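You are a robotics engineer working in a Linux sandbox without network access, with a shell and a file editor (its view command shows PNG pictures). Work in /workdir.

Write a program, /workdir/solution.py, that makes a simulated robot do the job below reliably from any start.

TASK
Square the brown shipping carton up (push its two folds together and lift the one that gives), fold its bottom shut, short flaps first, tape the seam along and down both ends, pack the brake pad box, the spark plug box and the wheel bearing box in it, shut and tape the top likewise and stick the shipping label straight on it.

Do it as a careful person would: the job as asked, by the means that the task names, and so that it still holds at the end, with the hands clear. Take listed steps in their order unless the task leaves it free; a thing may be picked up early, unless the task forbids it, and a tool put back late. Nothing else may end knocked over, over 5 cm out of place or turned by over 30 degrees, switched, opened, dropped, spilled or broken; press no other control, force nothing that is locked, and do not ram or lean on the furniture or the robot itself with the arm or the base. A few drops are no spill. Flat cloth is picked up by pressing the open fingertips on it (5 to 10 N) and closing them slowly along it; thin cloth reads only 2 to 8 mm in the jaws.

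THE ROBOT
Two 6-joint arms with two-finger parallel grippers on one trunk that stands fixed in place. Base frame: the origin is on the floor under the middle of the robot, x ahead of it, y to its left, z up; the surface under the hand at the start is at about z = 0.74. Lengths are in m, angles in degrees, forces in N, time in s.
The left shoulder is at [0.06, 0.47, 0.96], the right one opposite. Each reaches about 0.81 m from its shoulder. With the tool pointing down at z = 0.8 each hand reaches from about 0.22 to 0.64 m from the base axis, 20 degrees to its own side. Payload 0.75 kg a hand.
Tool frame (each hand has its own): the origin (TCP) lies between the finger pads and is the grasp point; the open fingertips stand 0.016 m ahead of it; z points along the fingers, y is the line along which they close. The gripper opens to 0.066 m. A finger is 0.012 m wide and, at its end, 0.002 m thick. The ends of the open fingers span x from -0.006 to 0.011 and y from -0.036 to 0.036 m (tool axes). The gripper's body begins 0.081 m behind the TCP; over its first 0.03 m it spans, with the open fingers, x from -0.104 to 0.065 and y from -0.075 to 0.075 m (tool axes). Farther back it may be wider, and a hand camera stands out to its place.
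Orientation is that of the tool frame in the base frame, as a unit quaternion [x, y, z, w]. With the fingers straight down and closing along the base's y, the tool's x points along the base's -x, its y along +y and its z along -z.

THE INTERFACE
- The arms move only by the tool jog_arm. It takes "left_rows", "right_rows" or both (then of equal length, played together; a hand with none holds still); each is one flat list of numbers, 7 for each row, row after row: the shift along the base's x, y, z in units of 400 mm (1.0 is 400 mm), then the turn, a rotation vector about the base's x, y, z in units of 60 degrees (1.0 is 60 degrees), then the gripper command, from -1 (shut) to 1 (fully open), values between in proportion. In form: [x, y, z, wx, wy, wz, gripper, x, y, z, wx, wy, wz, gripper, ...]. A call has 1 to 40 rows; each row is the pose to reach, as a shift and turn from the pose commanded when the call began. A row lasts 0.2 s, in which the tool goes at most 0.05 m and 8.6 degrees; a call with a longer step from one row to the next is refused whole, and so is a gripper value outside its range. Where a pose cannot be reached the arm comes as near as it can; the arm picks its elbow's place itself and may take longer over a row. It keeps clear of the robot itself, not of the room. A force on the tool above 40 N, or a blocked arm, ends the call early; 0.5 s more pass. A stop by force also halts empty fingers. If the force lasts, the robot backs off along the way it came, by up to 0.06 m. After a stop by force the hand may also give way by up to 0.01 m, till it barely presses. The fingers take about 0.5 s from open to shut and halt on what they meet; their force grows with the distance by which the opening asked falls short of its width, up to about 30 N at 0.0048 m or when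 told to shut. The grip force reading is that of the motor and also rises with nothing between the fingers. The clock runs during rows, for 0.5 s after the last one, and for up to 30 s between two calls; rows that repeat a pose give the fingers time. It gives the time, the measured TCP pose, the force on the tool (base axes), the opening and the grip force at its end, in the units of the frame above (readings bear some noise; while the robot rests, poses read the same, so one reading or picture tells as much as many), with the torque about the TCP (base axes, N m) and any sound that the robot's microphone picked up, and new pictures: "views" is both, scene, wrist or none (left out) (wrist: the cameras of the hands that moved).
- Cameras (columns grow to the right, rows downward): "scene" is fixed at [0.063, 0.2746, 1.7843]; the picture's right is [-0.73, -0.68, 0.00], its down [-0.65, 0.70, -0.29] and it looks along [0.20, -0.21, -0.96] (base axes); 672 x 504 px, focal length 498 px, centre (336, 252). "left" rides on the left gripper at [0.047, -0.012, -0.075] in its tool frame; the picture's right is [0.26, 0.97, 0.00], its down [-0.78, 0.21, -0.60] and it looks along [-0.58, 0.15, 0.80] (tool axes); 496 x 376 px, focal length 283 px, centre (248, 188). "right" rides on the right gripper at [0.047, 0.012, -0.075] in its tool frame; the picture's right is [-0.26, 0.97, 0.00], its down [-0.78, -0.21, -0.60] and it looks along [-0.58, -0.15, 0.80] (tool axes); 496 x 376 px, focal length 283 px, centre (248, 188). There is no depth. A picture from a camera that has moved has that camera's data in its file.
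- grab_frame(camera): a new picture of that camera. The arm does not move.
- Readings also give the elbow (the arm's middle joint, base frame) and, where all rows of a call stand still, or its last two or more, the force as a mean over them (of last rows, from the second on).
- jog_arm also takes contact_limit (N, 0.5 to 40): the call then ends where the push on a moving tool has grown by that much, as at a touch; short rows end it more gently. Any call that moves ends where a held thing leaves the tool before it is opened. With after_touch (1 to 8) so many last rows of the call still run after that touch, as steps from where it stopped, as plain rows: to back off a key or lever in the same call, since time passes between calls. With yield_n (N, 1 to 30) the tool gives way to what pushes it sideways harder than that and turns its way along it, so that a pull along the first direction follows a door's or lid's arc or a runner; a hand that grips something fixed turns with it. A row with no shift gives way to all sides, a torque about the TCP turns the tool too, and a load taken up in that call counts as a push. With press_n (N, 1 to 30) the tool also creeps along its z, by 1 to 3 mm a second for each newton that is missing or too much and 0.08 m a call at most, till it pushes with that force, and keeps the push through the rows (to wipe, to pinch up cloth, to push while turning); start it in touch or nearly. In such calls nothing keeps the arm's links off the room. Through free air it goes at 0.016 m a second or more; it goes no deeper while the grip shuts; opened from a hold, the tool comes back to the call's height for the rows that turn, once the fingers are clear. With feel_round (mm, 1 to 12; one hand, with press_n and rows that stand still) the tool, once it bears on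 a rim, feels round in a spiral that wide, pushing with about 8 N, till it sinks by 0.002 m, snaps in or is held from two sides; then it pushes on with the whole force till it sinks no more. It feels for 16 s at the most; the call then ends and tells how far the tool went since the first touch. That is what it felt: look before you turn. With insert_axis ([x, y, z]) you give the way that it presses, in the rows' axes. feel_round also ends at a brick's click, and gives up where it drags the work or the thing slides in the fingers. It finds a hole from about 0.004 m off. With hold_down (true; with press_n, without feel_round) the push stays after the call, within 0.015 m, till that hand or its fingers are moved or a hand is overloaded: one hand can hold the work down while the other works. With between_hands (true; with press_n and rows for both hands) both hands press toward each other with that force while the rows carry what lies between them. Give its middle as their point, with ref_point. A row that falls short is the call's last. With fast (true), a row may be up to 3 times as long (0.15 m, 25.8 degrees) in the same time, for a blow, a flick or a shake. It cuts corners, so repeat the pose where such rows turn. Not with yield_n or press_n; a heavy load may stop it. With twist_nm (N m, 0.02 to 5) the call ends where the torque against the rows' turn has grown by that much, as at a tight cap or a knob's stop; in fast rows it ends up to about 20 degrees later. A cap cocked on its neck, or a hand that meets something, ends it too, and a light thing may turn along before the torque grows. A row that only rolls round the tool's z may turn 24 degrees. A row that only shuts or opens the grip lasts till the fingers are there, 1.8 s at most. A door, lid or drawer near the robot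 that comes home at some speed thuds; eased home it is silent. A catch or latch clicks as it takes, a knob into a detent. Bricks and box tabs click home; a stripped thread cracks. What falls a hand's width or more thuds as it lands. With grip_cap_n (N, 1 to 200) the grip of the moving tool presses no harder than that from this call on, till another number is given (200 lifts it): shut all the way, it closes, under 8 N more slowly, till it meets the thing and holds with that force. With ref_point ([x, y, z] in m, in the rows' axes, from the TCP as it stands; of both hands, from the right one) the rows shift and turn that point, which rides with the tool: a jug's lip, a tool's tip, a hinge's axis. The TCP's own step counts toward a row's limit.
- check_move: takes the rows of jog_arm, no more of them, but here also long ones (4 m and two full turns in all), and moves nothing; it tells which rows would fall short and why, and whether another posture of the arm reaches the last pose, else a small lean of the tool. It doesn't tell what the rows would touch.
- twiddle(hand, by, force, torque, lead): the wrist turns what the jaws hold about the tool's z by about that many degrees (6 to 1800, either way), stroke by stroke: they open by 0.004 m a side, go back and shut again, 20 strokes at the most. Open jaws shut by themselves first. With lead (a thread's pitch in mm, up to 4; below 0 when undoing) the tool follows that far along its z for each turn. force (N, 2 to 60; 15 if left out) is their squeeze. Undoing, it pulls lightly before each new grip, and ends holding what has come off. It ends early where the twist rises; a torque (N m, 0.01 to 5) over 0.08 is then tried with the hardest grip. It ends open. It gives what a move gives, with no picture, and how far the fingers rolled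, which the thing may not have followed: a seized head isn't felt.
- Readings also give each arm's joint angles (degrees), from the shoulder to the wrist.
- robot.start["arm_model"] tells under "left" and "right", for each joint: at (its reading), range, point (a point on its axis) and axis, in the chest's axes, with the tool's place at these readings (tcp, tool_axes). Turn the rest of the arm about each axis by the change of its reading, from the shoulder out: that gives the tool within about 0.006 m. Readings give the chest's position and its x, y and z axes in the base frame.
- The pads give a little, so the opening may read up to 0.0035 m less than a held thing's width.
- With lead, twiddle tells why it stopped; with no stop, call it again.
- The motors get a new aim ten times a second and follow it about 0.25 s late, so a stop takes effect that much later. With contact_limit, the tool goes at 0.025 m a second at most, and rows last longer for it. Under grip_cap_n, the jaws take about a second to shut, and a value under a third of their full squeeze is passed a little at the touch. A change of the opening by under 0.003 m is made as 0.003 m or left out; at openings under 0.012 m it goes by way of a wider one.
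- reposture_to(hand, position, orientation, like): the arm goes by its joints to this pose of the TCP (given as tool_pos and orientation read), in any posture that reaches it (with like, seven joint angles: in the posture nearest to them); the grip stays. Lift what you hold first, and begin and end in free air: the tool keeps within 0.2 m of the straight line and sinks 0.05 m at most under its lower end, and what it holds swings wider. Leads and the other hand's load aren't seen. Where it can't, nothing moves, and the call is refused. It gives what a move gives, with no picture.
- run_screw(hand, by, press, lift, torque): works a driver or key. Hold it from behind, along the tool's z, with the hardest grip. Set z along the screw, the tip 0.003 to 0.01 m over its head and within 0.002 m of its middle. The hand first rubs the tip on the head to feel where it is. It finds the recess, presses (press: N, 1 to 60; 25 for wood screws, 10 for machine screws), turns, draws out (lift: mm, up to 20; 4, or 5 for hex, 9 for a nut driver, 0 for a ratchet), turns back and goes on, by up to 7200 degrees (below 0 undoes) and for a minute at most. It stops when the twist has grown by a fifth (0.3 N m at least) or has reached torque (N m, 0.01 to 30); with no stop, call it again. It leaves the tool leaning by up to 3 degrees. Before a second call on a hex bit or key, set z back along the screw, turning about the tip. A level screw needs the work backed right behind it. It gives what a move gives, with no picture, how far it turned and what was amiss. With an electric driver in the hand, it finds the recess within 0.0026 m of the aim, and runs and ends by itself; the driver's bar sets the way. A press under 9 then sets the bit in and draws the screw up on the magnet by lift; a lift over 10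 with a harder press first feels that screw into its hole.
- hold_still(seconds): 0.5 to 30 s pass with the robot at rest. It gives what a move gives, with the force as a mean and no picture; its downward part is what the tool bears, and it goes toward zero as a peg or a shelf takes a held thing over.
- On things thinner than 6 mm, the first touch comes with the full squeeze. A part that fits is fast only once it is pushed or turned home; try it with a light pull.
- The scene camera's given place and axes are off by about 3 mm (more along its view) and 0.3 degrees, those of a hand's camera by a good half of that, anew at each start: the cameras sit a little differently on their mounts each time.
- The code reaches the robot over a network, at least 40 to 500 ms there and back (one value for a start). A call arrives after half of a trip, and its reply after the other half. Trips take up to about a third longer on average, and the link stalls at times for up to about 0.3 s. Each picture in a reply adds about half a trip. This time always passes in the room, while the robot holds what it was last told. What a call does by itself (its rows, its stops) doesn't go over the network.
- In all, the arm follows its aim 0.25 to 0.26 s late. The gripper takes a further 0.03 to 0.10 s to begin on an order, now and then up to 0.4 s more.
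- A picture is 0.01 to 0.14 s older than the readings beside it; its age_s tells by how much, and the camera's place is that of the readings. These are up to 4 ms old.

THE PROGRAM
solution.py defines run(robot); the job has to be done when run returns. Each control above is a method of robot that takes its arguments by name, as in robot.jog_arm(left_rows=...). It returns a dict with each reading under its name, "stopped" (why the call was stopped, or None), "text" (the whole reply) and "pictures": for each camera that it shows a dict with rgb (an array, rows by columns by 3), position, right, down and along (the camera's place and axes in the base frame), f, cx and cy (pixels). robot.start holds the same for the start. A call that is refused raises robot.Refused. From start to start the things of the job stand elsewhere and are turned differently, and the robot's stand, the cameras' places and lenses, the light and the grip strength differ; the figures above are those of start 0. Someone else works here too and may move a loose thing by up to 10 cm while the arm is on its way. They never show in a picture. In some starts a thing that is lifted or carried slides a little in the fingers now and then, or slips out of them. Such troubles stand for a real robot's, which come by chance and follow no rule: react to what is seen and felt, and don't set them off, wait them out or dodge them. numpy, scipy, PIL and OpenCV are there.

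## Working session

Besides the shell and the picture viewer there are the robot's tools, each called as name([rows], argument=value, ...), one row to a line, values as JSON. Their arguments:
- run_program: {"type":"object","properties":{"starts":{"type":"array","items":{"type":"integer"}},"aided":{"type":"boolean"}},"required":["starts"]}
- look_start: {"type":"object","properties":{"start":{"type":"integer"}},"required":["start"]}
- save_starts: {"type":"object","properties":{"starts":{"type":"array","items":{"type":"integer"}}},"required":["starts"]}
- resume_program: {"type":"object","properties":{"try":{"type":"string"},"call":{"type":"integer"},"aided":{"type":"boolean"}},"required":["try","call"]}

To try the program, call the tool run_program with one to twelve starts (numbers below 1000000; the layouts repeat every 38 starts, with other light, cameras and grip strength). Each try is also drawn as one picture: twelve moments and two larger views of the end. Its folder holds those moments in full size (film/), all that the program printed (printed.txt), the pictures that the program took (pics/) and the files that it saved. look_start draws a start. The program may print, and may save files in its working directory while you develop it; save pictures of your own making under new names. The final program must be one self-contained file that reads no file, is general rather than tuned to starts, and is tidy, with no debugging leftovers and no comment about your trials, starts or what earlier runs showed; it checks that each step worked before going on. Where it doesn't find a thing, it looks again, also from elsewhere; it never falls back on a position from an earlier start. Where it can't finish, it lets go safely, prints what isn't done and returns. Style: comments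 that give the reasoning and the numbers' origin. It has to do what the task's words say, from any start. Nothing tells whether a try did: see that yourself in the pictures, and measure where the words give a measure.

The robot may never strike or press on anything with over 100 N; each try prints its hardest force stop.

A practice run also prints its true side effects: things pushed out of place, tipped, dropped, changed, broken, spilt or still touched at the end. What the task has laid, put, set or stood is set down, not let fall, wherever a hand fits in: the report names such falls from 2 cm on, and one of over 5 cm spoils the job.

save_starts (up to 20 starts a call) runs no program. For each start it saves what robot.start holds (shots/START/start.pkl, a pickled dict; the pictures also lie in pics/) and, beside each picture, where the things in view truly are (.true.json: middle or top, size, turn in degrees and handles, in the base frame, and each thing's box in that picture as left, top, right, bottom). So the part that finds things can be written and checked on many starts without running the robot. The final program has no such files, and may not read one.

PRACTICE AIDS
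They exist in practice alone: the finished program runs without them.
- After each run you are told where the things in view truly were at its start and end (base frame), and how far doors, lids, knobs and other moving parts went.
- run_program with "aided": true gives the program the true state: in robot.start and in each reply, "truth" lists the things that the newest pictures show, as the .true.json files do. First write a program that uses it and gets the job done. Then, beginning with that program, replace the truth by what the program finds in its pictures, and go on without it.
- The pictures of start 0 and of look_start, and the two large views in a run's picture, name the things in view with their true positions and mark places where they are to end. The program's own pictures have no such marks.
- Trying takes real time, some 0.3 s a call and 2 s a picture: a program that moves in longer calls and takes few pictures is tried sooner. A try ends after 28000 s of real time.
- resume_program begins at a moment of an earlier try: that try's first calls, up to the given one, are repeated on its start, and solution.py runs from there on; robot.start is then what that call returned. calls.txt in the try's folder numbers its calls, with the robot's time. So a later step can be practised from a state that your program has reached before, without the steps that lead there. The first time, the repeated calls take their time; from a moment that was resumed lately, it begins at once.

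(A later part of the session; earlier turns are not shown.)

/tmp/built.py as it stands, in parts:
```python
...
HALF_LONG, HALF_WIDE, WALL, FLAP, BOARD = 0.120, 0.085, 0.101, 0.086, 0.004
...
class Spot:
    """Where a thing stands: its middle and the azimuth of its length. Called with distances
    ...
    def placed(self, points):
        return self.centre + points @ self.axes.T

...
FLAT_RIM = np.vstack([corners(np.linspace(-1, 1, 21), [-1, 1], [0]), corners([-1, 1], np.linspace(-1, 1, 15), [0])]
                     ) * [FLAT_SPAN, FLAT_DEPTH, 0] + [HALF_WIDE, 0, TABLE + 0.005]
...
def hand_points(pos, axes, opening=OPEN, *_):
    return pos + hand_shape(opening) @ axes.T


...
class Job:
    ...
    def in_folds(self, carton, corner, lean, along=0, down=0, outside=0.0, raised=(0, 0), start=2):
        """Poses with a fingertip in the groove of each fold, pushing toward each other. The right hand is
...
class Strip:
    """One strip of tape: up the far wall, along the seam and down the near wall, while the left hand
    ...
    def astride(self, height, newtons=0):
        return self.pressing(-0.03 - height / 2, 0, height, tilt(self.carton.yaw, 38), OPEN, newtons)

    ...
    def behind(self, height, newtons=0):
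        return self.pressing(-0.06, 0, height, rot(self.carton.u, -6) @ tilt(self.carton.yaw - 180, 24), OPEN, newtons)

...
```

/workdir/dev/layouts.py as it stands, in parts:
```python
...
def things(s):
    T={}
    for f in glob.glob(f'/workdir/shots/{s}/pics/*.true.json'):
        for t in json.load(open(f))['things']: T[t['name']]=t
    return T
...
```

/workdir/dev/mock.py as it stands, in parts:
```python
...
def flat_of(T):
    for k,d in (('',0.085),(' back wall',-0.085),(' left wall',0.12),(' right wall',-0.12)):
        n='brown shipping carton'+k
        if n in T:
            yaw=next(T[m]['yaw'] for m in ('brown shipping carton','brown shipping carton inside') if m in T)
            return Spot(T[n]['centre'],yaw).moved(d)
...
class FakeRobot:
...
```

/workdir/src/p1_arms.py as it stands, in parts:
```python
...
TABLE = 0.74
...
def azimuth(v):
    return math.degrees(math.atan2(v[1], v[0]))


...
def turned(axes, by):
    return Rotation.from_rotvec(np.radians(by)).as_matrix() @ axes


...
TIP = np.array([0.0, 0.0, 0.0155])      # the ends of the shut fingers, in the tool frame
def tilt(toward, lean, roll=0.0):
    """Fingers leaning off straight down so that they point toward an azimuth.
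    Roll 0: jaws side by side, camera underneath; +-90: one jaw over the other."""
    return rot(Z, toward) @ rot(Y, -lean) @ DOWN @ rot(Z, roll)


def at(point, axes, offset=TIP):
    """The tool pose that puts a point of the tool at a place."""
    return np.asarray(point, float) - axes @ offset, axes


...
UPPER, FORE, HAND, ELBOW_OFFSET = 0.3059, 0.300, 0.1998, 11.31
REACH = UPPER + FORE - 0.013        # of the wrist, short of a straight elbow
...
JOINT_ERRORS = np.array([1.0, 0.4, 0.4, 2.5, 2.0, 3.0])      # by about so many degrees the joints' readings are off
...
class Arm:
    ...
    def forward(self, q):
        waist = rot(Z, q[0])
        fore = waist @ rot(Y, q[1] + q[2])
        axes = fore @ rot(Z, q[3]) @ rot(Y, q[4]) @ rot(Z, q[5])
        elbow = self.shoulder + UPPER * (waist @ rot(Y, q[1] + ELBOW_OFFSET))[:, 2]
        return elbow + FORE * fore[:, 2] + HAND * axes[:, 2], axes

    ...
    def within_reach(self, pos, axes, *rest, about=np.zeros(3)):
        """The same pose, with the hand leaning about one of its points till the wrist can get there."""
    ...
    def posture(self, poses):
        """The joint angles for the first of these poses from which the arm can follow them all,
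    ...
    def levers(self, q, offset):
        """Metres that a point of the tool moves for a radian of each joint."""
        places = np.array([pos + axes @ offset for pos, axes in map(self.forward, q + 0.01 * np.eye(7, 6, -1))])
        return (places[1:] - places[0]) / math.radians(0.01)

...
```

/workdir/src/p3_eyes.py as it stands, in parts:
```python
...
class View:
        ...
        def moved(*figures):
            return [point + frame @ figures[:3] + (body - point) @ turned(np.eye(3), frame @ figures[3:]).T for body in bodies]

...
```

```bash
cd /workdir; sed -n 421,700p src/p4_job.py
```

```text
        """Two quarter turns about the carton's width, with a look and a new grip in between.
        Where the taped seam is tells how far the carton has got."""
        for _ in range(5):
            view = self.scene()
            on_end, end_fit = find_on_end(view, self.work)
            flat, _, flat_fit = find_standing(view, self.work, BOTTOM_UP, SHUT)
            face = -(WALL + FLAP + BOARD) / 2
            end_fit *= taped(view, on_end(face, 0, TABLE + 0.02), on_end(face, 0, TABLE + 0.23), on_end.v)
            flat_fit *= taped(view, flat(-0.11, 0, BOTTOM_UP + BOARD), flat(0.11, 0, BOTTOM_UP + BOARD), flat.v)
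            print('fits', end_fit, flat_fit)  # DEBUG
            if max(end_fit, flat_fit) < 0.4:
                self.hinge, self.carton = UPRIGHT, self.work
                self.find_carton(OPEN_FLAPS, view=view)
                return
            if flat_fit > end_fit:
                self.quarter_turn(HALF_WIDE, (flat.moved(0.015), 0.148, 3), (self.work.moved(-0.025, 0, 12), 0.139, 3), (45, 45), -90, 0.0)
            else:       # this grip ends at the walls' rim, as high as it can be, for the hands to stay off the table
                self.quarter_turn(HALF_WIDE, (on_end, 0.145, 2), (self.work.moved(-0.021, 0, 3), 0.0955, 11), (90, 90), -90, 0.0)
        raise Trouble('the carton does not turn over')

    # -------------------------------------------------------------- tape

    def take_gun(self):
        """The gun's weight turns it in the jaws till its handle rests on the hand's body, with the
        hand leaning some 44 degrees to it; taken at 33 degrees, it hardly swings. The wrist is all but
        straight here, so the hand goes by its joints as far as it can."""
        rig, hand, gun = self.rig, self.right, self.locate('gun')
        grip, axes = gun(*GUN_GRIP[:2], GUN_MIDDLE + GUN_GRIP[2]), tilt(gun.yaw, 33, 180)

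        def above(*heights):
            return {hand: [(grip + height * Z, axes) for height in heights]}

        rig.travel(above(0.06, 0.04, 0.02, 0), 0.14)
        shift, turn = self.look_closely(hand, ['red'], gun_bodies(*gun.centre[:2], gun.yaw), grip)
        grip, axes = grip + shift, rot(Z, turn) @ axes
        rig.place(above(0.04), speed=0.1)
        rig.place(above(0), speed=0.05)
        rig.grip(hand, 0)
        if abs(hand.width - 0.022) > 0.004:
            raise Trouble('the hand missed the handle')
        self.gun_home = self.gun_home or Spot(np.maximum(grip[:2], [0.362, -1]), gun.yaw + turn)      # nearer, the hand meets the platform
        hand.holding = 'gun'
        rig.move({hand: (grip + 0.06 * Z, axes, None, 3 * Z)}, speed=0.05, touching=True)
        hand.push = np.zeros(3)
        self.seat_gun(rot(Z, turn) @ GUN_SEAT)      # the hand is turned against its readings, and stays so
        hand.load, hand.load_at = GUN_WEIGHT, GUN_SEAT.T @ (0.03 * X - GUN_GRIP)
        rig.hoist(hand, 0.26)

    def seat_gun(self, seat):
        """Seat is the hand's orientation, as it is read, in the gun's frame. Its errors arise at the wrist."""
        wrist = GUN_GRIP - HAND * GUN_SEAT[:, 2]
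        self.seat, self.right.contact = seat, seat.T @ (GUN_ROLLER - wrist) - HAND * Z

    def return_gun(self):
        rig, hand, grip, axes = self.rig, self.right, self.gun_home(0, 0, GUN_MIDDLE + GUN_GRIP[2]), rot(Z, self.gun_home.yaw) @ GUN_SEAT
        rig.travel({hand: [(grip + height * Z, axes) for height in (0.06, 0.04, 0.02, 0)]}, 0.26)
        rig.place({hand: (grip + 0.03 * Z, axes)}, speed=0.1)
        hand.load, hand.contact, hand.holding = 0.0, TIP, None
        rig.move({hand: (grip - 0.003 * Z, axes)}, speed=0.02, touching=True)
        rig.grip(hand, OPEN)
        rig.move({hand: (grip + 0.06 * Z, axes)}, speed=0.1)
        rig.hoist(hand, 0.14)

    def tape_seam(self):
        """A strip that has gone wrong is taped over when this is tried again."""
        strip = Strip(self, self.find_carton(RESTING, SHUT))
        self.take_gun()
        try:
            strip.lay()
        finally:
            strip.withdraw()
        self.recover()
        self.check('returned', 'scene', 'gun')  # DEBUG
        carton, top = self.find_carton(SHUT), self.hinge + BOARD
        self.show_tape(self.view)  # DEBUG
        if taped(self.view, carton(-0.11, 0, top), carton(0.11, 0, top), carton.v) < 0.9:
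            raise Trouble('the tape does not cover the seam')

    # -------------------------------------------------------------- packing

    def grasp_for(self, name, box, carton):
        """The most room that can be left round the hand, and the grip's spot and shift along the box for that."""
        length, width, _ = BOXES[name]
        arm, obstacles, choices = self.nearer_arm(box), self.obstacles(name) + [PLATFORM, carton], []
        for turn in range(0, 360, 90 if length == width else 180):
            for shift in (0, -0.012, 0.012):
                spot = box.moved(0, 0, turn).moved(shift)
                poses = [(spot(0, 0, TABLE + height), tilt(spot.yaw, 0), min(width + 0.016, OPEN)) for height in (0.024, 0.05, 0.08, 0.14)]
                room = clearance(np.vstack([hand_points(*pose) for pose in poses]), obstacles)
                twist = abs(wrap(spot.yaw - azimuth(box.centre - arm.shoulder)))
                choices.append((min(room, 0.012) - 0.2 * abs(shift) - twist * 1e-5 - (twist > 160), room, spot, shift))
        return max(choices, key=lambda c: c[0])[1:]

    def slide_box(self, name, carton, room_at):
        """Draw a box to where it has or leaves more room, with the fingertips on its top."""
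        rig, box, (length, width, height) = self.rig, self.things[name], BOXES[name]
        arm, obstacles = self.nearer_arm(box), self.obstacles(name) + [PLATFORM, carton]

        def on_top(spot, above=0.0, newtons=0):
            return (*at(spot(0, 0, TABLE + height + above), tilt(spot.yaw, 0)), 0.0, -newtons * Z)

        def room(spot):
            return min(clearance(hand_points(*on_top(spot)), obstacles), 0.015) - 1e-5 * abs(wrap(spot.yaw - azimuth(box.centre - arm.shoulder)))

        def merit(shift):
            path = np.vstack([cuboid(Spot(box.centre + f * shift, box.yaw), length, width, TABLE, TABLE) for f in (0.3, 0.6, 1)])
            return (min(room_at(Spot(box.centre + shift, box.yaw)), 0.02) + 2 * min(clearance(path, obstacles), 0.005)
                    + min(path[:, 0].min() - self.edge, 0) - 0.05 * np.linalg.norm(shift))

        press = max((box.moved(along, 0, turn) for along in (0, -0.2 * length, 0.2 * length) for turn in range(0, 360, 45)), key=room)
        shift = max((distance * heading(a) for distance in (0.025, 0.05) for a in range(0, 360, 30)), key=merit)
        goal = Spot(press.centre + shift, press.yaw)
        print('slide box', box, press, np.round(shift, 3), room(press), merit(shift))  # DEBUG
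        rig.travel({arm: on_top(press, 0.2)})
        rig.place({arm: on_top(press, 0.02)})
        rig.move({arm: [on_top(press), on_top(press, 0, 4), on_top(goal, 0, 4), on_top(goal), on_top(goal, 0.02)]}, speed=0.03, touching=True)
        self.rise(1.0, arm)

    def pack(self, name, side, floor):
        """The hand's rail (0.15 m) only just fits across the carton (0.17 m). Leaning the hand
        sideways puts the box down beside the middle, so that there is room for two rows."""
        rig, (length, width, height) = self.rig, BOXES[name]
        for slides_left in (2, 1, 0):
            carton = self.find_carton(OPEN_FLAPS)
            if self.is_packed(name):
                return
            box = self.locate(name, self.view)
            arm, walls = self.nearer_arm(box), Block(carton, 2 * HALF_LONG + 0.01, 2 * HALF_WIDE + 0.01, UPRIGHT + FLAP)
            room, spot, along = self.grasp_for(name, box, walls)
            print('grasp', arm.name, round(room, 3), spot, along)  # DEBUG
            if room > 0.004 or not slides_left:
                break
            self.slide_box(name, walls, lambda place: self.grasp_for(name, place, walls)[0])
        grip, axes, opening = spot(0, 0, TABLE + 0.024), tilt(spot.yaw, 0), min(width + 0.016, OPEN)
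        self.park(*(a for a in self.arms if a is not arm))
        rig.travel({arm: [(grip + 0.22 * Z, axes, OPEN), (grip, axes)]})
        rig.place({arm: (grip + 0.075 * Z, axes)})
        shift, turn = self.look_closely(arm, [BOX_COLOURS[name], 'white'], [cuboid(box, length, width, TABLE, TABLE + height)], grip)
        grip, axes = grip + shift, rot(Z, turn) @ axes
        rig.place({arm: (grip + 0.035 * Z, axes, opening)}, speed=0.08)
        rig.place({arm: (grip, axes)}, speed=0.05)
        rig.grip(arm, 0, 12)
        print(name, arm.width)  # DEBUG
        if abs(arm.width - width) > 0.005:
            raise Trouble('the hand missed the box')
        arm.holding, self.taken_from[name] = name, (grip, axes)
        rig.move({arm: (grip + 0.22 * Z, axes)})
        axes = rot(carton.u, side * 20) @ tilt(carton.yaw, 0)
        low = floor + 0.024 * cos(20) + width / 2 * sin(20)

        def inside(level, aside=0.0):
            """The rail's low end passes the one flap's edge at 0.88 m, its high end the other's at 0.83 m."""
            across = np.interp(level, [0.8, 0.812, 0.84, 0.865], [0.032, 0.02, 0.02, 0.038])
            return carton(along - 0.003, side * (across + aside), level), axes

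        rig.travel({arm: [inside(0.985), inside(low)]})
        self.confirm(carton)
        rig.place({arm: inside(0.97)})
        aside = 0.0
        for level in np.arange(0.895, 0.805, -0.012):
            for tries_left in (2, 1, 0):
                rig.move({arm: inside(level, aside)}, speed=0.05, touching=True)
                if arm.lag()[2] > -0.014:
                    break
                print('BLOCKED', level, arm.lag())  # DEBUG
                if not tries_left:
                    raise Trouble('the hand does not get into the carton')
                aside += 0.012 if level > 0.84 else -0.012
                rig.move({arm: [(arm.pos + 0.015 * Z, None), (inside(level, aside)[0] + 0.035 * Z, None)]}, speed=0.05)
        rig.move({arm: inside(low - 0.005, aside)}, speed=0.05, touching=True)
        self.check('down', arm.name, name)  # DEBUG
        arm.holding = None
        rig.grip(arm, OPEN)
        rig.move({arm: [inside(level, aside) for level in (0.825, 0.84, 0.865, 0.985)]}, speed=0.08)
        self.check('packed', arm.name, 'box')  # DEBUG
        self.find_carton(OPEN_FLAPS)
        if not self.is_packed(name):
            raise Trouble('the box does not lie in the carton')

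    def is_packed(self, name):
        """Whether the box's colour shows inside the carton, where the walls may hide it from the scene camera."""
        def shows(view):
            plan = view.plan(view.mask(BOX_COLOURS[name]), self.carton, np.arange(-0.1, 0.1, 0.002), np.arange(-0.075, 0.075, 0.002), FLOOR + 0.03)
            print('inside', name, round(np.sum(plan > 0.6) * 0.002 ** 2 / np.prod(BOXES[name][:2]), 2))  # DEBUG
            return np.sum(plan > 0.6) * 0.002 ** 2 > 0.2 * np.prod(BOXES[name][:2])

        shows(self.view)  # DEBUG
        if name not in self.taken_from:
            return False
        if not shows(self.view):
            self.rig.travel({self.left: (self.carton(-0.02, 0, 1.02), tilt(self.carton.yaw, -20), OPEN)})
            if not shows(View(self.rig.look('left'))):
                return False
        del self.things[name]
        return True

    # -------------------------------------------------------------- the label

    def stick_label(self):
        """Pinch the end that stands out over the feeder, lay the other end on a long flap, and hold
        it there with the right hand while the left one comes off the glue. Then wipe it down."""
        rig, left, right, top, shelf = self.rig, self.left, self.right, UPRIGHT + BOARD, TABLE + FEEDER[2]
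        carton, label = self.find_carton(SHUT), self.locate('label', self.view)
        shift, turn = np.zeros(3), 0.0

        def hold(spot, along, height, opening=None):
            """The hand comes from a little aside, where the wrist is clear of its ends and of the platform."""
            return (*at(spot(along, 0, height) + shift, tilt(spot.yaw + turn, 65, 90) @ rot(Y, 15)), opening)

        rig.travel({left: [hold(label, -0.1, shelf + 0.2, OPEN), hold(label, -0.046, shelf)]})
        rig.place({left: hold(label, -0.1, shelf + 0.025)}, speed=0.1)
        shift, turn = self.look_closely(left, ['white'], [cuboid(label, *LABEL, shelf, shelf)], label(-0.046, 0, shelf))
        rig.place({left: hold(label, -0.085, shelf, 0.03)}, speed=0.08)
        rig.place({left: hold(label, -0.046, shelf)}, speed=0.04)
        rig.grip(left, 0)
        left.holding = 'label'
        rig.move({left: [hold(label, -0.04, shelf + 0.03), hold(label, -0.02, shelf + 0.08), hold(label, -0.02, shelf + 0.15)]},
                 speed=0.05, touching=True)
        self.check('lifted', 'scene', 'label')  # DEBUG
        goal = carton.moved(0, 0.043)
        rig.travel({left: hold(goal, -0.017, top + 0.12)})
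        rig.place({left: hold(goal, -0.017, top + 0.095)})
        self.check('hover', 'scene', 'ship')  # DEBUG
        # The label hangs at 45 degrees; its far end stays put while the hand sinks round it.
        rig.move({left: [hold(goal, -0.017, top + 0.07), hold(goal, -0.03, top + 0.052), hold(goal, -0.032, top + 0.049)]},
                 speed=0.03, touching=True)

        def dab(across, height, newtons=0):
            return (*at(goal(0.04, across, top + height), tilt(carton.yaw + 120, 20 - 220 * across)), 0.0, -newtons * Z)

        def wipe(along, opening, height=0.0, newtons=0):
            return (*at(goal(along, 0, top + height), tilt(carton.yaw, 35), TIP + 0.004 * X), opening, -newtons * Z)

        rig.travel({right: dab(0, 0.09)})
        rig.move({right: [dab(0, 0.012), dab(0, 0, 4)]}, speed=0.04, touching=True)
        self.check('dab', 'scene', 'ship')  # DEBUG
        left.holding = None
        rig.grip(left, 0.014)
        rig.move({left: [hold(goal, -0.075, top + 0.048), hold(goal, -0.10, top + 0.09)]}, speed=0.03, touching=True)
        rig.move({right: [dab(0, 0), dab(0, 0.025), dab(-0.1, 0.025), dab(-0.1, 0.008), dab(-0.1, 0, 10)]}, speed=0.05, touching=True)
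        rig.travel({left: wipe(0.03, 0.016, 0.07)})
        for opening in (0.016, 0.05):
            rig.move({left: [wipe(0.03, opening, 0.03)]})
            rig.move({left: [wipe(0.045, opening, 0.01), wipe(0.045, opening, 0, 3), wipe(-0.055, opening, 0, 3), wipe(-0.055, opening),
                             wipe(-0.055, opening, 0.03)]}, speed=0.04, touching=True)
            self.check('wiped', 'scene', 'ship')  # DEBUG
        rig.move({right: [dab(-0.1, 0), dab(-0.1, 0.03)]}, speed=0.05)
        self.rise(top + 0.12)
        carton = self.find_carton(SHUT)
        self.check('end', 'scene', 'ship')  # DEBUG
        stuck, share = find_stuck_label(self.view, carton.moved(0, 0.043), top)
        print('label', np.round(1000 * (stuck.centre - carton.centre) @ carton.axes), round(stuck.yaw - carton.yaw, 1), round(share, 2))  # DEBUG
        if share < 0.5:
            raise Trouble('the label does not lie on the carton')
        if abs(stuck.yaw - carton.yaw) > 6:
            print(f'The label is {abs(stuck.yaw - carton.yaw):.0f} degrees askew.')

    def steps(self):
        return [('square the carton up', self.square),
                ('stand it up', self.stand_up),
                ('turn it', self.bring_to_work),
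                ("fold the bottom's short flaps", self.fold_short_flaps),
                ("fold the bottom's long flaps", self.fold_long_flaps),
                ('tape the bottom', self.tape_seam),
                ('turn the carton over', self.turn_over),
                ('set it straight', self.bring_to_work),
                ('pack the brake pad box', lambda: self.pack('brake pad box', -1, FLOOR)),
                ('pack the spark plug box', lambda: self.pack('spark plug box', 1, FLOOR)),
                ('pack the wheel bearing box', lambda: self.pack('wheel bearing box', 1, FLOOR + BOXES['spark plug box'][2])),
                ("fold the top's short flaps", self.fold_short_flaps),
                ("fold the top's long flaps", self.fold_long_flaps),
                ('tape the top', self.tape_seam),
                ('stick the label on', self.stick_label)]


class Strip:
    """One strip of tape: up the far wall, along the seam and down the near wall, while the left hand
    holds the flaps down. The tape takes hold from about 5 N on a wall and 9 N on the springy top, with
    the roller square to the card and within some 15 mm of the seam. It is heard to rip off the roll
    every 26 mm, and to snap when it is cut. The gun is a long lever on the arm's errors, so the left
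```

```bash
cd /workdir; sed -n 701,920p src/p4_job.py; cat dev/cal_run.py
```

```text
    hand's camera has to tell where the roller is."""

    END = HALF_LONG + BOARD + ROLLER_RADIUS     # where the roller's axis is when it runs on a wall
    STEEP = 63                                  # with less rake, the blade is near the wall; with more, the hand meets the platform

    def __init__(self, job, carton):
        self.job, self.rig, self.left, self.right, self.carton = job, job.rig, job.left, job.right, carton
        self.top = job.hinge + BOARD
        self.upright = np.c_[-Z, carton.u, -carton.v]       # the gun's axes with its handle straight up
        self.off = np.zeros(3)      # what to add to the roller's place to get the arm's aim
        self.lean = 0               # of the handle, to the right

    def pressing(self, along, across, height, axes, opening, newtons):
        return (*at(self.carton(along, across, self.top + height), axes, TIP + 0.004 * X), opening, -newtons * Z)

    def astride(self, height, newtons=0):
        return self.pressing(-0.03 - height / 2, 0, height, tilt(self.carton.yaw, 38), OPEN, newtons)

    def beside(self, height, newtons=0):
        return self.pressing(-0.03, 0.06, height, tilt(self.carton.yaw - 50, 45), 0.0, newtons)

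    def behind(self, height, newtons=0):
        return self.pressing(-0.06, 0, height, rot(self.carton.u, -6) @ tilt(self.carton.yaw - 180, 24), OPEN, newtons)

    def roller(self, along, height, rake, forward=0, down=0):
        """Rake: how far the handle leans ahead of the roller, from upright."""
        axes = self.upright @ rot(Z, rake) @ rot(Y, self.lean) @ self.job.seat
        return (*at(self.carton(along, 0, self.top + height) + self.off, axes, self.right.contact), None, forward * self.carton.u - down * Z)

    def roll(self, *steps, speed=0.03, wait=0):
        self.rig.heard.clear()
        self.rig.move({self.right: [self.roller(*step) for step in steps]}, speed=speed, turn=15, touching=True, wait=wait)
        self.job.check_gun(steps[-1], self.top)  # DEBUG
        return list(self.rig.heard)

    def hover(self, *step, speed=0.05):
        self.rig.place({self.right: self.roller(*step)}, within=0.002, speed=speed)

    def feel(self, direction):
        """Take the surface to be where the roller has come to rest."""
        self.off -= direction * (self.right.lag() @ direction)

    def seen(self, place, swing):
        """The roller is at this place, and the gun has swung to the left by this angle about its grip."""
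        pivot = self.job.seat.T @ rot(Y, swing) @ self.job.seat
        self.job.seat, self.right.contact = self.job.seat @ pivot.T, pivot @ self.right.contact
        self.off = self.right.point() - place

    def view(self, ahead):
        card = corners(np.arange(-3, 4) * 0.006 - (0.02 if ahead > 0 else 0.06), [-0.034, -0.03, 0.03, 0.034], [self.top])
        view = View(self.rig.look('left'), self.carton.placed(card))
        DATA.append(dict(picture=self.rig.last['pictures']['left'], carton=(*self.carton.centre[:2], self.carton.yaw), top=self.top, ahead=ahead))  # DEBUG
        if not any(view.settle_on(self.carton, self.top, ahead, taped) for taped in ((False, True) if ahead > 0 else (True,))):
            raise Trouble('the seam is not where it should be')
        return view

    def sight_ahead(self):
        """Tells how far the roller was beside the seam."""
        self.hover(0.125, 0.04, 0, speed=0.15)
        self.job.check_gun('sight', self.top)  # DEBUG
        place = self.carton(0.125, 0, self.top + 0.04)
        shift, turn, share = self.view(1).fit_pose(TAPE_COLOURS, [place + body @ self.upright.T for body in tape_bodies()], place,
                                                   (0.015, 0.008, 0.025, 0, 8, 0), self.upright, [0.022 * s for s in (Z, -Z, X, -X)])
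        if share < 0.5:
            return np.inf
        self.seen(place + shift, turn[1])
        return abs(shift @ self.carton.v)

    def sight_back(self, aside):
        """On the way here the handle keeps to the seam and the roller swings off it. Afterwards
        the roller runs that far aside to the left."""
        self.hover(-0.16, 0.014, self.STEEP)
        true = self.job.check_gun('back', self.top)  # DEBUG
        thought = self.right.point() - self.off
        place, match = find_roller(self.view(-1), self.carton, thought)
        print('roller', np.round(1000 * (place - self.carton(0, 0, self.top)) @ self.carton.axes), round(match, 2))  # DEBUG
        DATA[-1].update(true=true, thought=thought)  # DEBUG
        if true is not None and (match < 0.6 or abs((place - self.carton.centre) @ self.carton.v - true[1]) > 0.009):  # DEBUG
            print('CHEAT'); place, match = self.carton(-0.16, true[1], self.top + true[2]), 1  # DEBUG
        if match < 0.6:
            raise Trouble('the roller is not to be seen')
        place = place - aside * self.carton.v
        self.seen(place, math.degrees((place - thought) @ self.carton.v / (GUN_ROLLER - GUN_GRIP)[0]))

    def lay(self):
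        rig, left, right, end = self.rig, self.left, self.right, self.END
        rig.travel({right: [self.roller(0.125, 0.12, 0), self.roller(end, 0, 0), self.roller(0, 0, 9), self.roller(-end, -0.05, self.STEEP)]})
        if abs(right.width - 0.022) > 0.002:
            raise Trouble('the gun has slid in the hand')
        rig.travel({left: self.astride(0.12)})
        self.job.confirm(self.carton)
        rig.place({left: self.astride(0.055)}, speed=0.1)
        rig.move({left: [self.astride(0.035, 1), self.astride(0, 12), self.astride(0, 18)]}, speed=0.03, touching=True)
        self.sight_ahead()
        if not any(self.sight_ahead() < 0.008 for _ in range(3)):
            raise Trouble('the gun does not sit in the hand as it should')
        self.far_wall()
        self.seam()
        rig.move({left: [self.beside(0), self.beside(0.05)]}, speed=0.06)
        rig.travel({left: [self.behind(0.05), self.behind(0)]})
        rig.move({left: [self.behind(0.006), self.behind(0, 16)]}, speed=0.04, touching=True)
        self.near_wall()

    def withdraw(self):
        """From wherever the hands are. The carton is held till the gun is off it."""
        rig, left, right, carton = self.rig, self.left, self.right, self.carton
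        along, _, height = (right.point() - self.off - carton(0, 0, self.top)) @ carton.axes
        back = 0.03 * np.sign(along) * (abs(along) > 0.11 and height < 0.01) * carton.u
        lift = max(0.05 - height, 0) * Z
        rig.move({right: [(right.pos, None, None, np.zeros(3)), (right.pos + back, None), (right.pos + back + lift, None)]}, speed=0.05, touching=True)
        rig.move({left: [(left.pos, None, None, np.zeros(3)), (left.pos + 0.08 * Z, None)]}, speed=0.06)
        self.job.park(left)
        rig.move({right: self.roller(max(along, -self.END), 0.1, 20)})

    def far_wall(self):
        """The gun must not move back, or it tears the tape off; coming from below takes up the joints' slack."""
        end = self.END
        self.rig.move({self.right: [self.roller(end + 0.035, 0.03, 0), self.roller(end + 0.035, -0.064, 0)]}, speed=0.1)
        self.hover(end + 0.02, -0.048, 0)
        for newtons, height in ((3, -0.047), (5, -0.045), (6.5, -0.043), (8, -0.04), (9, -0.036)):
            if 'rip' in self.roll((end, height, 0, -newtons), speed=0.02, wait=2):
                break
        else:
            raise Trouble('the tape does not take hold')
        self.roll((end, 0.0, 0, -np.clip(newtons + 1, 6, 8)), (end, 0.012, 0, -3), (end - 0.005, 0.03, 3))

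    def seam(self):
        """At a rake of 9 degrees, the roller lies under the grip; at others, this load twists the handle in the jaws."""
        rig, left, right, carton = self.rig, self.left, self.right, self.carton

        def go(along):
            self.off += 0.07 * (0.1 - along - self.run) * carton.v
            self.run = 0.1 - along
            if 'snap' in self.roll((along, 0.008, 9, -2, 9)) or right.lag()[2] > 0.015:
                raise Trouble('the roller has left the seam')
            self.feel(Z)

        # The gun can swing to the right in the jaws, but not to the left, where it rests on the hand.
        # So it leans the safe way by a little.
        self.lean, self.run = 4, 0
        self.roll((0.102, 0.03, 9))
        self.roll((0.1, 0.008, 9, -1, 9))
        go(0.08)
        go(0.055)
        rig.move({left: [self.astride(0), self.astride(0.045)]}, speed=0.05)
        rig.move({left: [self.beside(0.045), self.beside(0.002)]}, speed=0.06)
        rig.move({left: self.beside(0, 16)}, touching=True)
        for along in (0.0, -0.05, -0.085):
            go(along)
        on_top = right.point()[2]
        for along in np.arange(-0.095, -0.15, -0.007):     # till it runs off the top, with its axis at -0.13
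            self.roll((along, 0.007, 9, -1, 9))
            if right.point()[2] < on_top - 0.006:
                break
        self.feel(carton.u)
        self.off += (along + 0.13) * carton.u - (0.07 * self.run + 0.003) * carton.v
        self.roll((-0.135, 0.014, 9))
        self.lean = 0
        self.roll((-0.152, 0.014, 30), (-0.16, 0.014, self.STEEP))

    def near_wall(self):
        """The wall's push twists the handle and prises the jaws apart by some 1.5 mm. For each of
        these, the roller sinks by 9 mm and swings as far to the right."""
        right, end, loose = self.right, self.END, self.right.width

        def twist():
            return right.width - loose

        for _ in range(3):
            for _ in range(2):
                self.sight_back(np.clip(0.009 - 9 * twist(), 0, 0.009))
            heard, height, newtons, sunk, laid = [], -0.006, 3, twist(), 0.0
            self.hover(-0.155, height, self.STEEP)
            while 'snap' not in heard and height - 9 * (twist() - sunk) > (-0.046 if laid > 0.036 else -0.062 if heard else -0.04):
                heard += self.roll((-end, height, self.STEEP, newtons))
                self.feel(self.carton.u)
                if self.rig.heard:
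                    laid = 9 * (twist() - sunk) - height
                if newtons >= 5 or twist() > 0.0016:
                    height -= 0.008
                if twist() > 0.0022:
                    newtons = max(newtons - 1, 4)
                elif newtons < (5 if heard else 7):
                    newtons += 1
            if heard:
                break
            self.roll((-end, height, self.STEEP), (-end - 0.025, height, self.STEEP), (-end - 0.025, 0.014, self.STEEP))
        # Brought upright, the gun sets its blade on the tape, 25 mm behind the roller.
        for rake in (self.STEEP, 54, 46, 38, 30):
            if 'snap' in heard:
                break
            heard += self.roll((-end, height, rake, 5 if rake > 40 else 7.5))
        self.roll((-end, height, rake), (-end - 0.03, height, 35))
        print('laid', laid)  # DEBUG
        if laid < 0.028:        # at the last rip; the tape goes on for up to 26 mm more
            raise Trouble('the tape does not reach down the near end')


def run(robot):
    """Each step begins by looking at how things stand, so it can simply be tried again."""
    job = Job(robot)
    steps = job.steps()
    for done, (what, step) in enumerate(steps):
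        print('=====', what, job.rig.time)  # DEBUG
        for _ in range(4):
            try:
                step()
                break
            except (Trouble, robot.Refused) as trouble:
                print(f'Trying to {what}: {trouble}.')
                job.check('trouble', 'scene', 'box', 'gun', 'ship')  # DEBUG
                job.recover()
        else:
            print('Not done: ' + '; '.join(what for what, _ in steps[done:]) + '.')
            return
    print('All done.')
CAM = {'left': ([0.047, -0.012, -0.075], [[0.26, 0.97, 0], [-0.78, 0.21, -0.6], [-0.58, 0.15, 0.8]]), 'right': ([0.047, 0.012, -0.075], [[-0.26, 0.97, 0], [-0.78, -0.21, -0.6], [-0.58, -0.15, 0.8]])}
def poses_for(arm, middle, n, rng):
    out = []
    while len(out) < n:
        q = rng.uniform(JOINT_RANGE[:, 0] + 15, JOINT_RANGE[:, 1] - 15); q[0] = azimuth(middle - arm.shoulder) + rng.uniform(-25, 25); q[1] = rng.uniform(-30, 55); q[2] = rng.uniform(35, 130)
        pos, axes = arm.forward(q); eye = pos + axes @ CAM[arm.name][0]; s = np.array(CAM[arm.name][1]) @ axes.T @ (middle - eye)
        if abs(q[4]) < 15 or not 0.3 < s[2] < 0.42 or abs(s[0] / s[2]) > 0.2 or not -0.3 < s[1] / s[2] < -0.1 or eye[2] < 1.02: continue
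        P = hand_points(pos, axes)
        if P[:, 2].min() < 0.92 or P[:, 0].max() > 0.55: continue
        out.append(q)
    return sorted(out, key=lambda q: q[3])
@guarded
def run(robot):
    j = Job(robot); rig = j.rig; j.survey(); c, k = j.find_lying(); rng = np.random.default_rng(1)
    DATA.append(dict(scene=rig.last['pictures']['scene'], truth=rig.last.get('truth'), model=robot.start['arm_model']))
    for arm in j.arms:
        for q in poses_for(arm, c(HALF_WIDE, 0, TABLE), 16, rng):
            try:
                rig.move({arm: arm.way_to(np.r_[arm.aim[0][:2], 1.1], arm.joints)}, speed=0.25, turn=42)
                rig.move({arm: arm.way_to(np.r_[arm.forward(q)[0][:2], 1.1], q)}, speed=0.25, turn=42)
                rig.move({arm: arm.way_to(arm.forward(q)[0], q)}, speed=0.25, turn=42)
            except Trouble as t: print(t); continue
            r = robot.hold_still(seconds=0.5); p = rig.look(arm.name)
            DATA.append(dict(arm=arm.name, picture=p, q=r[arm.name + '_joint angles'], pos=r[arm.name + '_tool_pos'], quat=r[arm.name + '_orientation'], truth=rig.last.get('truth')))
        j.park()
```

```bash
cd /workdir; cat dev/cal5.py; cat dev/lib.py; cat dev/mock.py; cat dev/mockall.sh; cat dev/ed.py; ls shots | head -50; nproc
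```

```text
exec(open('/workdir/dev/lib.py').read()); import time
st=pickle.load(open('/workdir/shots/0/start.pkl','rb')); j=Job(type('R',(),{'start':st})); keep=lambda *a:0; np.set_printoptions(precision=1)
c0=Spot((0.35,0.005),-21); S=Strip(j,c0)
def tips(E,sh):
    out=[]
    for arm,p in [(a,j.in_folds(Spot((0.37,0.06),-90),2,33)[a]) for a in j.arms]+[(j.left,S.astride(0))]:
        q=arm.posture([p])[0]; out+=list(1000*(arm.forward(q+E[int(arm.side<0)])[0]-p[0]-sh))
    return np.array(out)
for s in (1,2,3,8):
    D=pickle.load(open(f'/workdir/runs/102_start{s}/data.pkl','rb')); sv=View(D[0]['scene']); c,k,_=find_lying(sv); c=c.moved(HALF_WIDE*(cos(k)-1))
    def shots(idx):
        out=[]
        for i in idx:
            d=D[1+i]; a=getattr(j,d['arm']); q=np.delete(d['q'],2).astype(float); q[[0,3,5]]*=-a.side; out.append((a,q,View(d['picture'])))
        return out
    E,sh,share=find_errors(shots(range(32)),c); T=tips(E,sh); print(s,E.ravel(),sh[:2]*1000,round(share,2),T.round())
    for k in range(3):
        t=time.time(); E,sh,share=find_errors(shots([i+h for i in range(k,15+k,3) for h in (0,16) if i<16]),c); print('   ',round(share,2),(tips(E,sh)-T).round(),round(time.time()-t,1))
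import sys, json, glob, os, pickle
import numpy as np, cv2
src = ''.join(open('/workdir/src/' + f).read() for f in ('p1_arms.py', 'dbg.py', 'p2_things.py', 'p3_eyes.py', 'p4_job.py', 'dbg_eyes.py'))
exec(compile(src, 'sol', 'exec'), globals())
def pic(path):
    d = json.load(open(path[:-4] + '.json')); d = d.get('camera', d) if isinstance(d.get('camera'), dict) else d
    d['rgb'] = cv2.imread(path)[..., ::-1].copy()
    for k in ('position', 'right', 'down', 'along'): d[k] = np.array(d[k], float)
    return d
os.makedirs('/tmp/w', exist_ok=True); os.chdir('/tmp/w')
"""offline kinematic check: load the debug build with an ideal rig and ideal eyes"""
import sys, pickle, numpy as np, types, os, subprocess
sys.path.insert(0,'/workdir/dev')
src=''.join(open('/workdir/src/'+f).read() for f in ['p1_arms.py','dbg.py','p2_things.py','p3_eyes.py','p4_job.py','dbg_eyes.py'])
open('/tmp/built.py','w').write(src); sys.path.insert(0,'/tmp')
import built as S
from built import *
from layouts import things
def pic(s,cam='scene'):
    d=pickle.load(open(f'/workdir/shots/{s}/start.pkl','rb'))['pictures'][cam]; return {k:np.array(v) if k!='f' else v for k,v in d.items()}
def load(p):
    import json; d=json.load(open(p.replace('.png','.json'))); d={k:np.array(v) if isinstance(v,list) else v for k,v in d.items()}; d['rgb']=cv2.imread(p)[...,::-1].copy(); return d
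def flat_of(T):
    for k,d in (('',0.085),(' back wall',-0.085),(' left wall',0.12),(' right wall',-0.12)):
        n='brown shipping carton'+k
        if n in T:
            yaw=next(T[m]['yaw'] for m in ('brown shipping carton','brown shipping carton inside') if m in T)
            return Spot(T[n]['centre'],yaw).moved(d)
def known(T):
    o={n:Spot(T[n]['centre'],T[n]['yaw']) for n in BOXES}; o['label']=Spot(T['shipping label']['centre'],T['shipping label']['yaw']+90)
    if 'red tape gun' in T: o['gun']=Spot(T['red tape gun']['centre'],T['red tape gun']['yaw'])
    return o
GUNS={3:(447,-349,-5),9:(507,-256,6),10:(384,-381,11),11:(520,-352,25),13:(472,-318,-5),15:(385,-331,10),16:(479,-383,-1),20:(470,-500,30),25:(604,-359,-14),32:(410,-352,0),35:(486,-377,21)}
EDGES={**{s:0.25 for s in (2,7,8,12,16,22,25,29,30,31,33,34,35,37)},19:0.3}
class FakeRobot:
    def __init__(s,n): s.start=pickle.load(open(f'/workdir/shots/{n}/start.pkl','rb'))
    def reposture_to(s,**k): raise RuntimeError('reposture')
S.DATA.append({}); LOG=[]; LEAN={}; SW=[0]; SWING=float(os.environ.get('SWING',0))
def play(self,wanted,options):
    n=len(next(iter(wanted.values())))
    for i in range(n):
        for a,st in wanted.items():
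            pos,axes,a.grip,a.push,a.slack,a.aim=st[i]; a.command=(pos,axes); a.pos,a.axes=a.aim; a.joints=a.inverse(a.pos,a.axes,a.joints); a.width=a.grip
            if a.grip==0 and ('grip_cap_n' in options or a.holding): a.width=self.next_width
        LOG.append((self.stage,[(a.pos,a.axes,a.joints.copy(),a.grip,a.load,a.command) for a in self.arms],self.free,self.job.state()))
    self.time+=0.2*n+0.8; CLIPS.clear(); self.heard+=['rip']
def mock(n,edge=None):
    S.print=lambda *a,**k:None
    S.Rig.play=play; S.Rig.stage=''; S.Rig.free=False; S.Rig.wait=lambda s,t:setattr(s,'time',s.time+t); S.Rig.look=lambda *a:None; S.View=lambda *a:None
    if not hasattr(S.Rig,'travel0'):
        S.Rig.travel0=S.Rig.travel
        def travel(s,*g): s.free=True; s.travel0(*g); s.free=False
        S.Rig.travel=travel
    if not hasattr(S.Arm,'wr0'):
        S.Arm.wr0=S.Arm.within_reach
        def wr(a,pos,axes,*r,**kw):
            o=a.wr0(pos,axes,*r,**kw); d=np.linalg.norm(turn_between(axes,o[1]))
            if d>1: k=(LOG[-1][0][:2] if LOG else '',a.name[0]); LEAN[k]=max(LEAN.get(k,(0,0)),(round(d),round(float(pos[2]),3)))
            return o
        S.Arm.within_reach=wr
    LEAN.clear()
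    if not hasattr(S.Strip,'seam0'):
        S.Strip.seam0=S.Strip.seam
        def seam(s): s.job.flaps=SHUT; s.seam0()
        S.Strip.seam=seam
    S.find_box=lambda *a:(None,0); S.find_stuck_label=lambda v,n,t:(n,1); S.Job.confirm=S.Job.show_tape=S.Job.check=S.Job.check_gun=S.Job.report=lambda *a:None; S.show=S.keep=lambda *a:None
    T=things(n); K=known(T); flat=[flat_of(T).moved(-0.085),2]
    if 'gun' not in K: g=GUNS[n]; K['gun']=Spot(np.array(g[:2])/1000,g[2])
    S.find_table_edge=lambda v:edge or EDGES.get(n,0.2); S.find_lying=lambda v:(flat[0],flat[1],1); S.Strip.sight_ahead=lambda s:s.hover(0.125,0.04,0) or 0; S.Strip.view=lambda *a:0; S.find_roller=lambda v,c,p:(p-SWING*c.v*(len(LOG)>SW[0]+60 and not SW.__setitem__(0,len(LOG))),1)
    j=S.Job(FakeRobot(n)); j.rig.job=j; j.flaps=None; S.Job.seat=None; j.notes=[]
    def thing(v,name,*a): j.rig.next_width=BOXES[name][1] if name in BOXES else 0.022*(name=='gun'); return K[name],1
    S.find_thing=thing
    def fc(flaps,*more,view=None): j.park(); j.flaps=flaps; j.corner=90; return j.carton
    j.find_carton=fc; j.measure_gun=lambda *a:0; j.look_closely=lambda *a:(np.zeros(3),0.0)
    j.is_packed=lambda n:n in j.taken_from and bool(j.things.pop(n))
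    j.state=lambda:(dict(j.things),j.carton,j.hinge,j.flaps)
    sf=j.slide_flat
    def slide(a,b): sf(a,b); flat[0]=b; j.notes.append('slide')
    po=j.push_open
    def push_open(c,k): j.notes.append('cost %.3f'%j.cost(c)); po(c,k); flat[:]=c.moved(np.clip(c.centre[1]+0.03,0,0.05)+0.015),80
    j.push_open=push_open
    j.slide_flat=slide; sb=j.slide_box
    def slide_box(name,*a):
        box=K[name]; k=len(LOG); sb(name,*a); arm=0 if box.centre[1]>0 else 1; P=np.array([l[1][arm][0] for l in LOG[k:]]); low=P[P[:,2]<P[:,2].min()+0.002]
        K[name]=Spot(box.centre+low[-1]-low[0],box.yaw); j.notes.append('box '+name[:3]+str(np.round((low[-1]-low[0])[:2]*1000)))
    j.slide_box=slide_box
    turns=[0]; qt=j.quarter_turn
    def quarter(*a): qt(*a); turns[0]+=1; j.flaps=None
    j.quarter_turn=quarter; S.find_on_end=lambda v,near:(near.moved(-0.025,0,12).moved(0.0545),1.0*(turns[0]==2)); S.find_standing=lambda v,near,*a:(near,90,0.7*(turns[0]==1)); S.taped=lambda *a:1.0
    LOG.clear(); SW[0]=0; return j
sh=[np.array([0.06,0.47,0.96]),np.array([0.06,-0.47,0.96])]
def stats():
    out={}
    for st in dict.fromkeys(l[0] for l in LOG):
        L=[l for l in LOG if l[0]==st]; rows=[l[1] for l in L]; o=out[st]={}
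        for k in (0,1):
            q=np.array([r[k][2] for r in rows]); room=np.minimum(q-JOINT_RANGE[:,0],JOINT_RANGE[:,1]-q); i,jj=np.unravel_index(room.argmin(),room.shape)
            w=np.array([r[k][0]-HAND*r[k][1][:,2] for r in rows]); d=np.linalg.norm(w-sh[k],axis=1)
            C=np.array([r[k][5][0]+hand_shape(r[k][3])@r[k][5][1].T for r in rows]); plat=np.hypot(np.maximum(C[...,0]-0.16,0),np.maximum(C[...,2]-0.83,0)).min(1)
            H=np.array([r[k][0]+hand_shape(r[k][3])@r[k][1].T for r in rows]); near=(1,'',0); box=(1,0)
            for i2,(l,h) in enumerate(zip(L,H)):
                th,c,hinge,flaps=l[3]
                if h[:,2].min()<0.85:
                    for n,sp in th.items():
                        if not((n=='gun' and 'tape' in st) or n in st): near=min(near,(clearance(h,blocks(n,sp)),n[:5],i2))
                if l[2] and c is not None and flaps is not None: box=min(box,(Block(c,0.25,0.18,hinge+FLAP*cos(min(flaps))+0.004).distance(h),i2))
            gun=(1,0)
            for i2,(l,r) in enumerate(zip(L,rows)):
                th,c,hinge,flaps=l[3]
                if k and r[k][4] and l[2]:
                    Gp=r[k][0]+(np.vstack([np.vstack(tape_bodies())[::4]+GUN_ROLLER,[[-0.153,-0.017,0]]])-GUN_GRIP)@(r[k][1]@GUN_SEAT.T).T
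                    gun=min(gun,(min(Block(c,0.25,0.18,hinge+0.055).distance(Gp),Gp[:,2].min()-TABLE,PLATFORM.distance(Gp)),i2))
            o['LR'[k]]=dict(gun=gun,room=(room.min(),jj,i),reach=(d.max(),d.argmax()),plat=(plat.min(),plat.argmin()),near=near,box=box,table=(H[...,2].min()-TABLE,0))
        hh=[np.linalg.norm((r[0][0]+hand_shape(r[0][3])@r[0][1].T)[:,None]-(r[1][0]+hand_shape(r[1][3])@r[1][1].T)[None],axis=2).min() for r in rows[::2]]
        o['hands']=(min(hh),2*int(np.argmin(hh))); o['n']=len(rows)
    return out
def problems():
    out=[]
    for st,o in stats().items():
        for k in 'LR':
            a=o[k]; p=[]
            if a['room'][0]<3: p.append('room %.0f j%d@%d'%a['room'])
            if a['reach'][0]>0.598: p.append('reach %.3f@%d'%a['reach'])
            if a['plat'][0]<0.03: p.append('plat %.3f@%d'%a['plat'])
            if a['near'][0]<0.006: p.append('near %.3f %s@%d'%a['near'])
            if a['box'][0]<0.012: p.append('carton %.3f@%d'%a['box'])
            if a['gun'][0]<0.025: p.append('GUN %.3f@%d'%a['gun'])
            if p: out.append('%s/%d %s %s'%(st[:2]+st[-12:],o['n'],k,', '.join(p)))
        if o['hands'][0]<0.015: out.append('%s hands %.3f@%d'%(st[:2],*o['hands']))
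    return out
if __name__=='__main__':
    for n in map(int,sys.argv[1:]):
        j=mock(n)
        for i,(what,step) in enumerate(j.steps()[:int(os.environ.get('LAST',99))]): 
            j.rig.stage='%02d %s'%(i,what)
            try: step()
            except Exception as e: j.notes.append('EXC %d %r'%(i,e)); break
        print(n,round(j.rig.time),j.notes,' '.join('%s%s:%d@%.2f'%(*k,*v) for k,v in LEAN.items()),*problems(),sep=' | ',flush=True)
#!/bin/bash
cd /workdir; (python dev/mock.py $(seq 0 18) > /tmp/m0.txt 2>&1 & sleep 2; python dev/mock.py $(seq 19 37) > /tmp/m1.txt 2>&1; wait)
cat /tmp/m0.txt /tmp/m1.txt | sed -E "s/\| ([0-9]{2})[a-z' ]{6,14}\//| \1\//g; s/'//g; s/cost 0.0//" | cut -c1-${1:-200}
def sub(path, old, new, count=1):
    s = open(path).read(); assert s.count(old) >= 1, (path, old[:60]); assert count != 1 or s.count(old) == 1, ('multi', old[:60])
    open(path, 'w').write(s.replace(old, new))
P1, P2, P3, P4 = ('/workdir/src/' + f for f in ('p1_arms.py', 'p2_things.py', 'p3_eyes.py', 'p4_job.py'))
0
1
10
11
12
13
14
15
16
17
18
19
2
20
21
22
23
24
25
26
27
28
29
3
30
31
32
33
34
35
36
37
4
5
6
7
8
9
2
```

```bash
cd /workdir; cat > dev/cal6.py <<'E'
import sys; sys.path.insert(0,'/workdir/dev')
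from mock import *
import itertools
CAM = {'left': ([0.047, -0.012, -0.075], [[0.26, 0.97, 0], [-0.78, 0.21, -0.6], [-0.58, 0.15, 0.8]]), 'right': ([0.047, 0.012, -0.075], [[-0.26, 0.97, 0], [-0.78, -0.21, -0.6], [-0.58, -0.15, 0.8]])}
j=Job(FakeRobot(0)); flats=[flat_of(things(n)).moved(-0.085) for n in range(38)]
M=np.array([f(HALF_WIDE,0,0)[:2] for f in flats]); print(M.min(0),M.max(0))
def pose(arm,c,t,l,r):
    m=c(HALF_WIDE,0,TABLE); return at(m,tilt(azimuth(m-arm.shoulder)+arm.side*t,l,arm.side*r),np.array([-0.105,0.03*arm.side,0.26]))
def info(arm,c,p):
    q,room=arm.posture([p]); P=c.placed(FLAT_RIM); N=np.vstack([np.tile(c.v,(42,1)),np.tile(c.u,(30,1))])
    def pix(x):
        pos,ax=arm.forward(q+x[:6]); eye=pos+ax@(CAM[arm.name][0]+x[9:12]); A=np.array(CAM[arm.name][1])@turned(np.eye(3),x[12:15])@ax.T
        s=(c.moved(*x[6:9]).placed(FLAT_RIM)-eye)@A.T; return 283*s[:,:2]/s[:,2:],eye,A
    p0,eye,A=pix(np.zeros(15)); s=(P+0.001*np.cross(N,Z)-eye)@A.T; d=283*s[:,:2]/s[:,2:]-p0; n=d[:,::-1]*[1,-1]/np.linalg.norm(d,axis=1)[:,None]
    ok=(abs(p0[:,0])<240)&(p0[:,1]>-180)&(p0[:,1]<110)
    return np.array([((pix(1e-3*SP*e)[0]-p0)*n).sum(1)[ok]/1e-3 for e in np.eye(15)]).T/3,q,ok.mean()
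SP=np.r_[JOINT_ERRORS,0.006,0.006,0.4,[0.0015]*3,[0.17]*3]
cands=[]; use=[int(M[:,0].argmin()),int(M[:,0].argmax()),int(M[:,1].argmin()),int(M[:,1].argmax())]
for t,l,r in itertools.product(range(-90,91,30),(-30,-15,0,20,40,60,75),range(-150,181,30)):
    if l==0 and t: continue
    good=True
    for c in flats:
        for arm in j.arms:
            p=pose(arm,c,t,l,r); H=hand_points(*p)
            if np.linalg.norm(p[0]-HAND*p[1][:,2]-arm.shoulder)>REACH+0.01 or H[:,2].min()<0.88 or H[:,0].max()>0.6: good=False;break
            q,room=arm.posture([arm.within_reach(*p)])
            if room<8 or np.hypot(*(p[0]-HAND*p[1][:,2]-arm.shoulder)[:2])<0.12: good=False;break
        if not good: break
    if good:
        I=[info(j.left,flats[k],j.left.within_reach(*pose(j.left,flats[k],t,l,r))) for k in use]
        cands.append(((t,l,r),[J.T@J for J,_,_ in I],np.round(I[0][1]),np.mean([i[2] for i in I])))
print(len(cands))
c0=Spot((0.35,0.005),-21); St=Strip(j,c0); W=[]
for p in (j.in_folds(Spot((0.37,0.06),-90),2,33)[j.left],St.astride(0),St.behind(0),(c0(0,0.03,0.9),tilt(-71,50)),(c0(0,0.09,0.88),tilt(-111,90))):
    q=j.left.posture([p])[0]; W.append(np.c_[j.left.levers(q,TIP).T*np.radians(JOINT_ERRORS),np.zeros((3,9))])
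    W[-1][0,7]=-0.006; W[-1][1,6]=0.006
W=np.vstack(W)*1000
def cost(S): return np.sqrt(np.mean([np.trace(W@np.linalg.inv(np.eye(15)+sum(cands[i][1][k] for i in S))@W.T)/len(W) for k in range(4)]))
for n in (3,4,5,6):
    S=list(range(n))
    for _ in range(3):
        for k in range(n): S[k]=min(range(len(cands)),key=lambda i:cost(S[:k]+[i]+S[k+1:]))
    print(n,round(cost(S),2)); [print('   ',cands[i][0],cands[i][2],round(cands[i][3],2)) for i in S]
E
time python dev/cal6.py
```

```text
[ 0.3442 -0.141 ] [0.4931 0.12  ]
51
3 1.48
    (60, 60, 150) [-102.   19.  110.   58.   82.   19.] 0.77
    (0, 40, 90) [-30. -12. 142. -53.  22. 163.] 0.79
    (-60, 40, -90) [-25.   4. 114. -43.  70.  21.] 0.75
4 1.31
    (60, 60, 150) [-102.   19.  110.   58.   82.   19.] 0.77
    (0, 60, 150) [-31. -14. 154.  54. -28. 113.] 0.78
    (0, 40, -60) [ -84.  -11.  141.   52.   22. -132.] 0.82
    (-60, 40, -90) [-25.   4. 114. -43.  70.  21.] 0.75
5 1.24
    (0, 60, -120) [-82. -14. 154. -54. -27. -83.] 0.65
    (0, 60, 150) [-31. -14. 154.  54. -28. 113.] 0.78
    (60, 60, 150) [-102.   19.  110.   58.   82.   19.] 0.77
    (-60, 40, -90) [-25.   4. 114. -43.  70.  21.] 0.75
    (30, 40, -60) [ -97.   15.  107.   49.   54. -158.] 0.76
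6 1.18
    (-30, 40, -60) [-38. -16. 146. -56.  36.  31.] 0.8
    (60, 60, 150) [-102.   19.  110.   58.   82.   19.] 0.77
    (0, 60, 150) [-31. -14. 154.  54. -28. 113.] 0.78
    (-30, 60, 180) [-17.   4. 126. -77.  57. -59.] 0.79
    (0, 60, -120) [-82. -14. 154. -54. -27. -83.] 0.65
    (-60, 40, -60) [-18.   9. 116. -43.  69.  60.] 0.74
real	0m3.002s
user	0m3.147s
sys	0m0.048s
```

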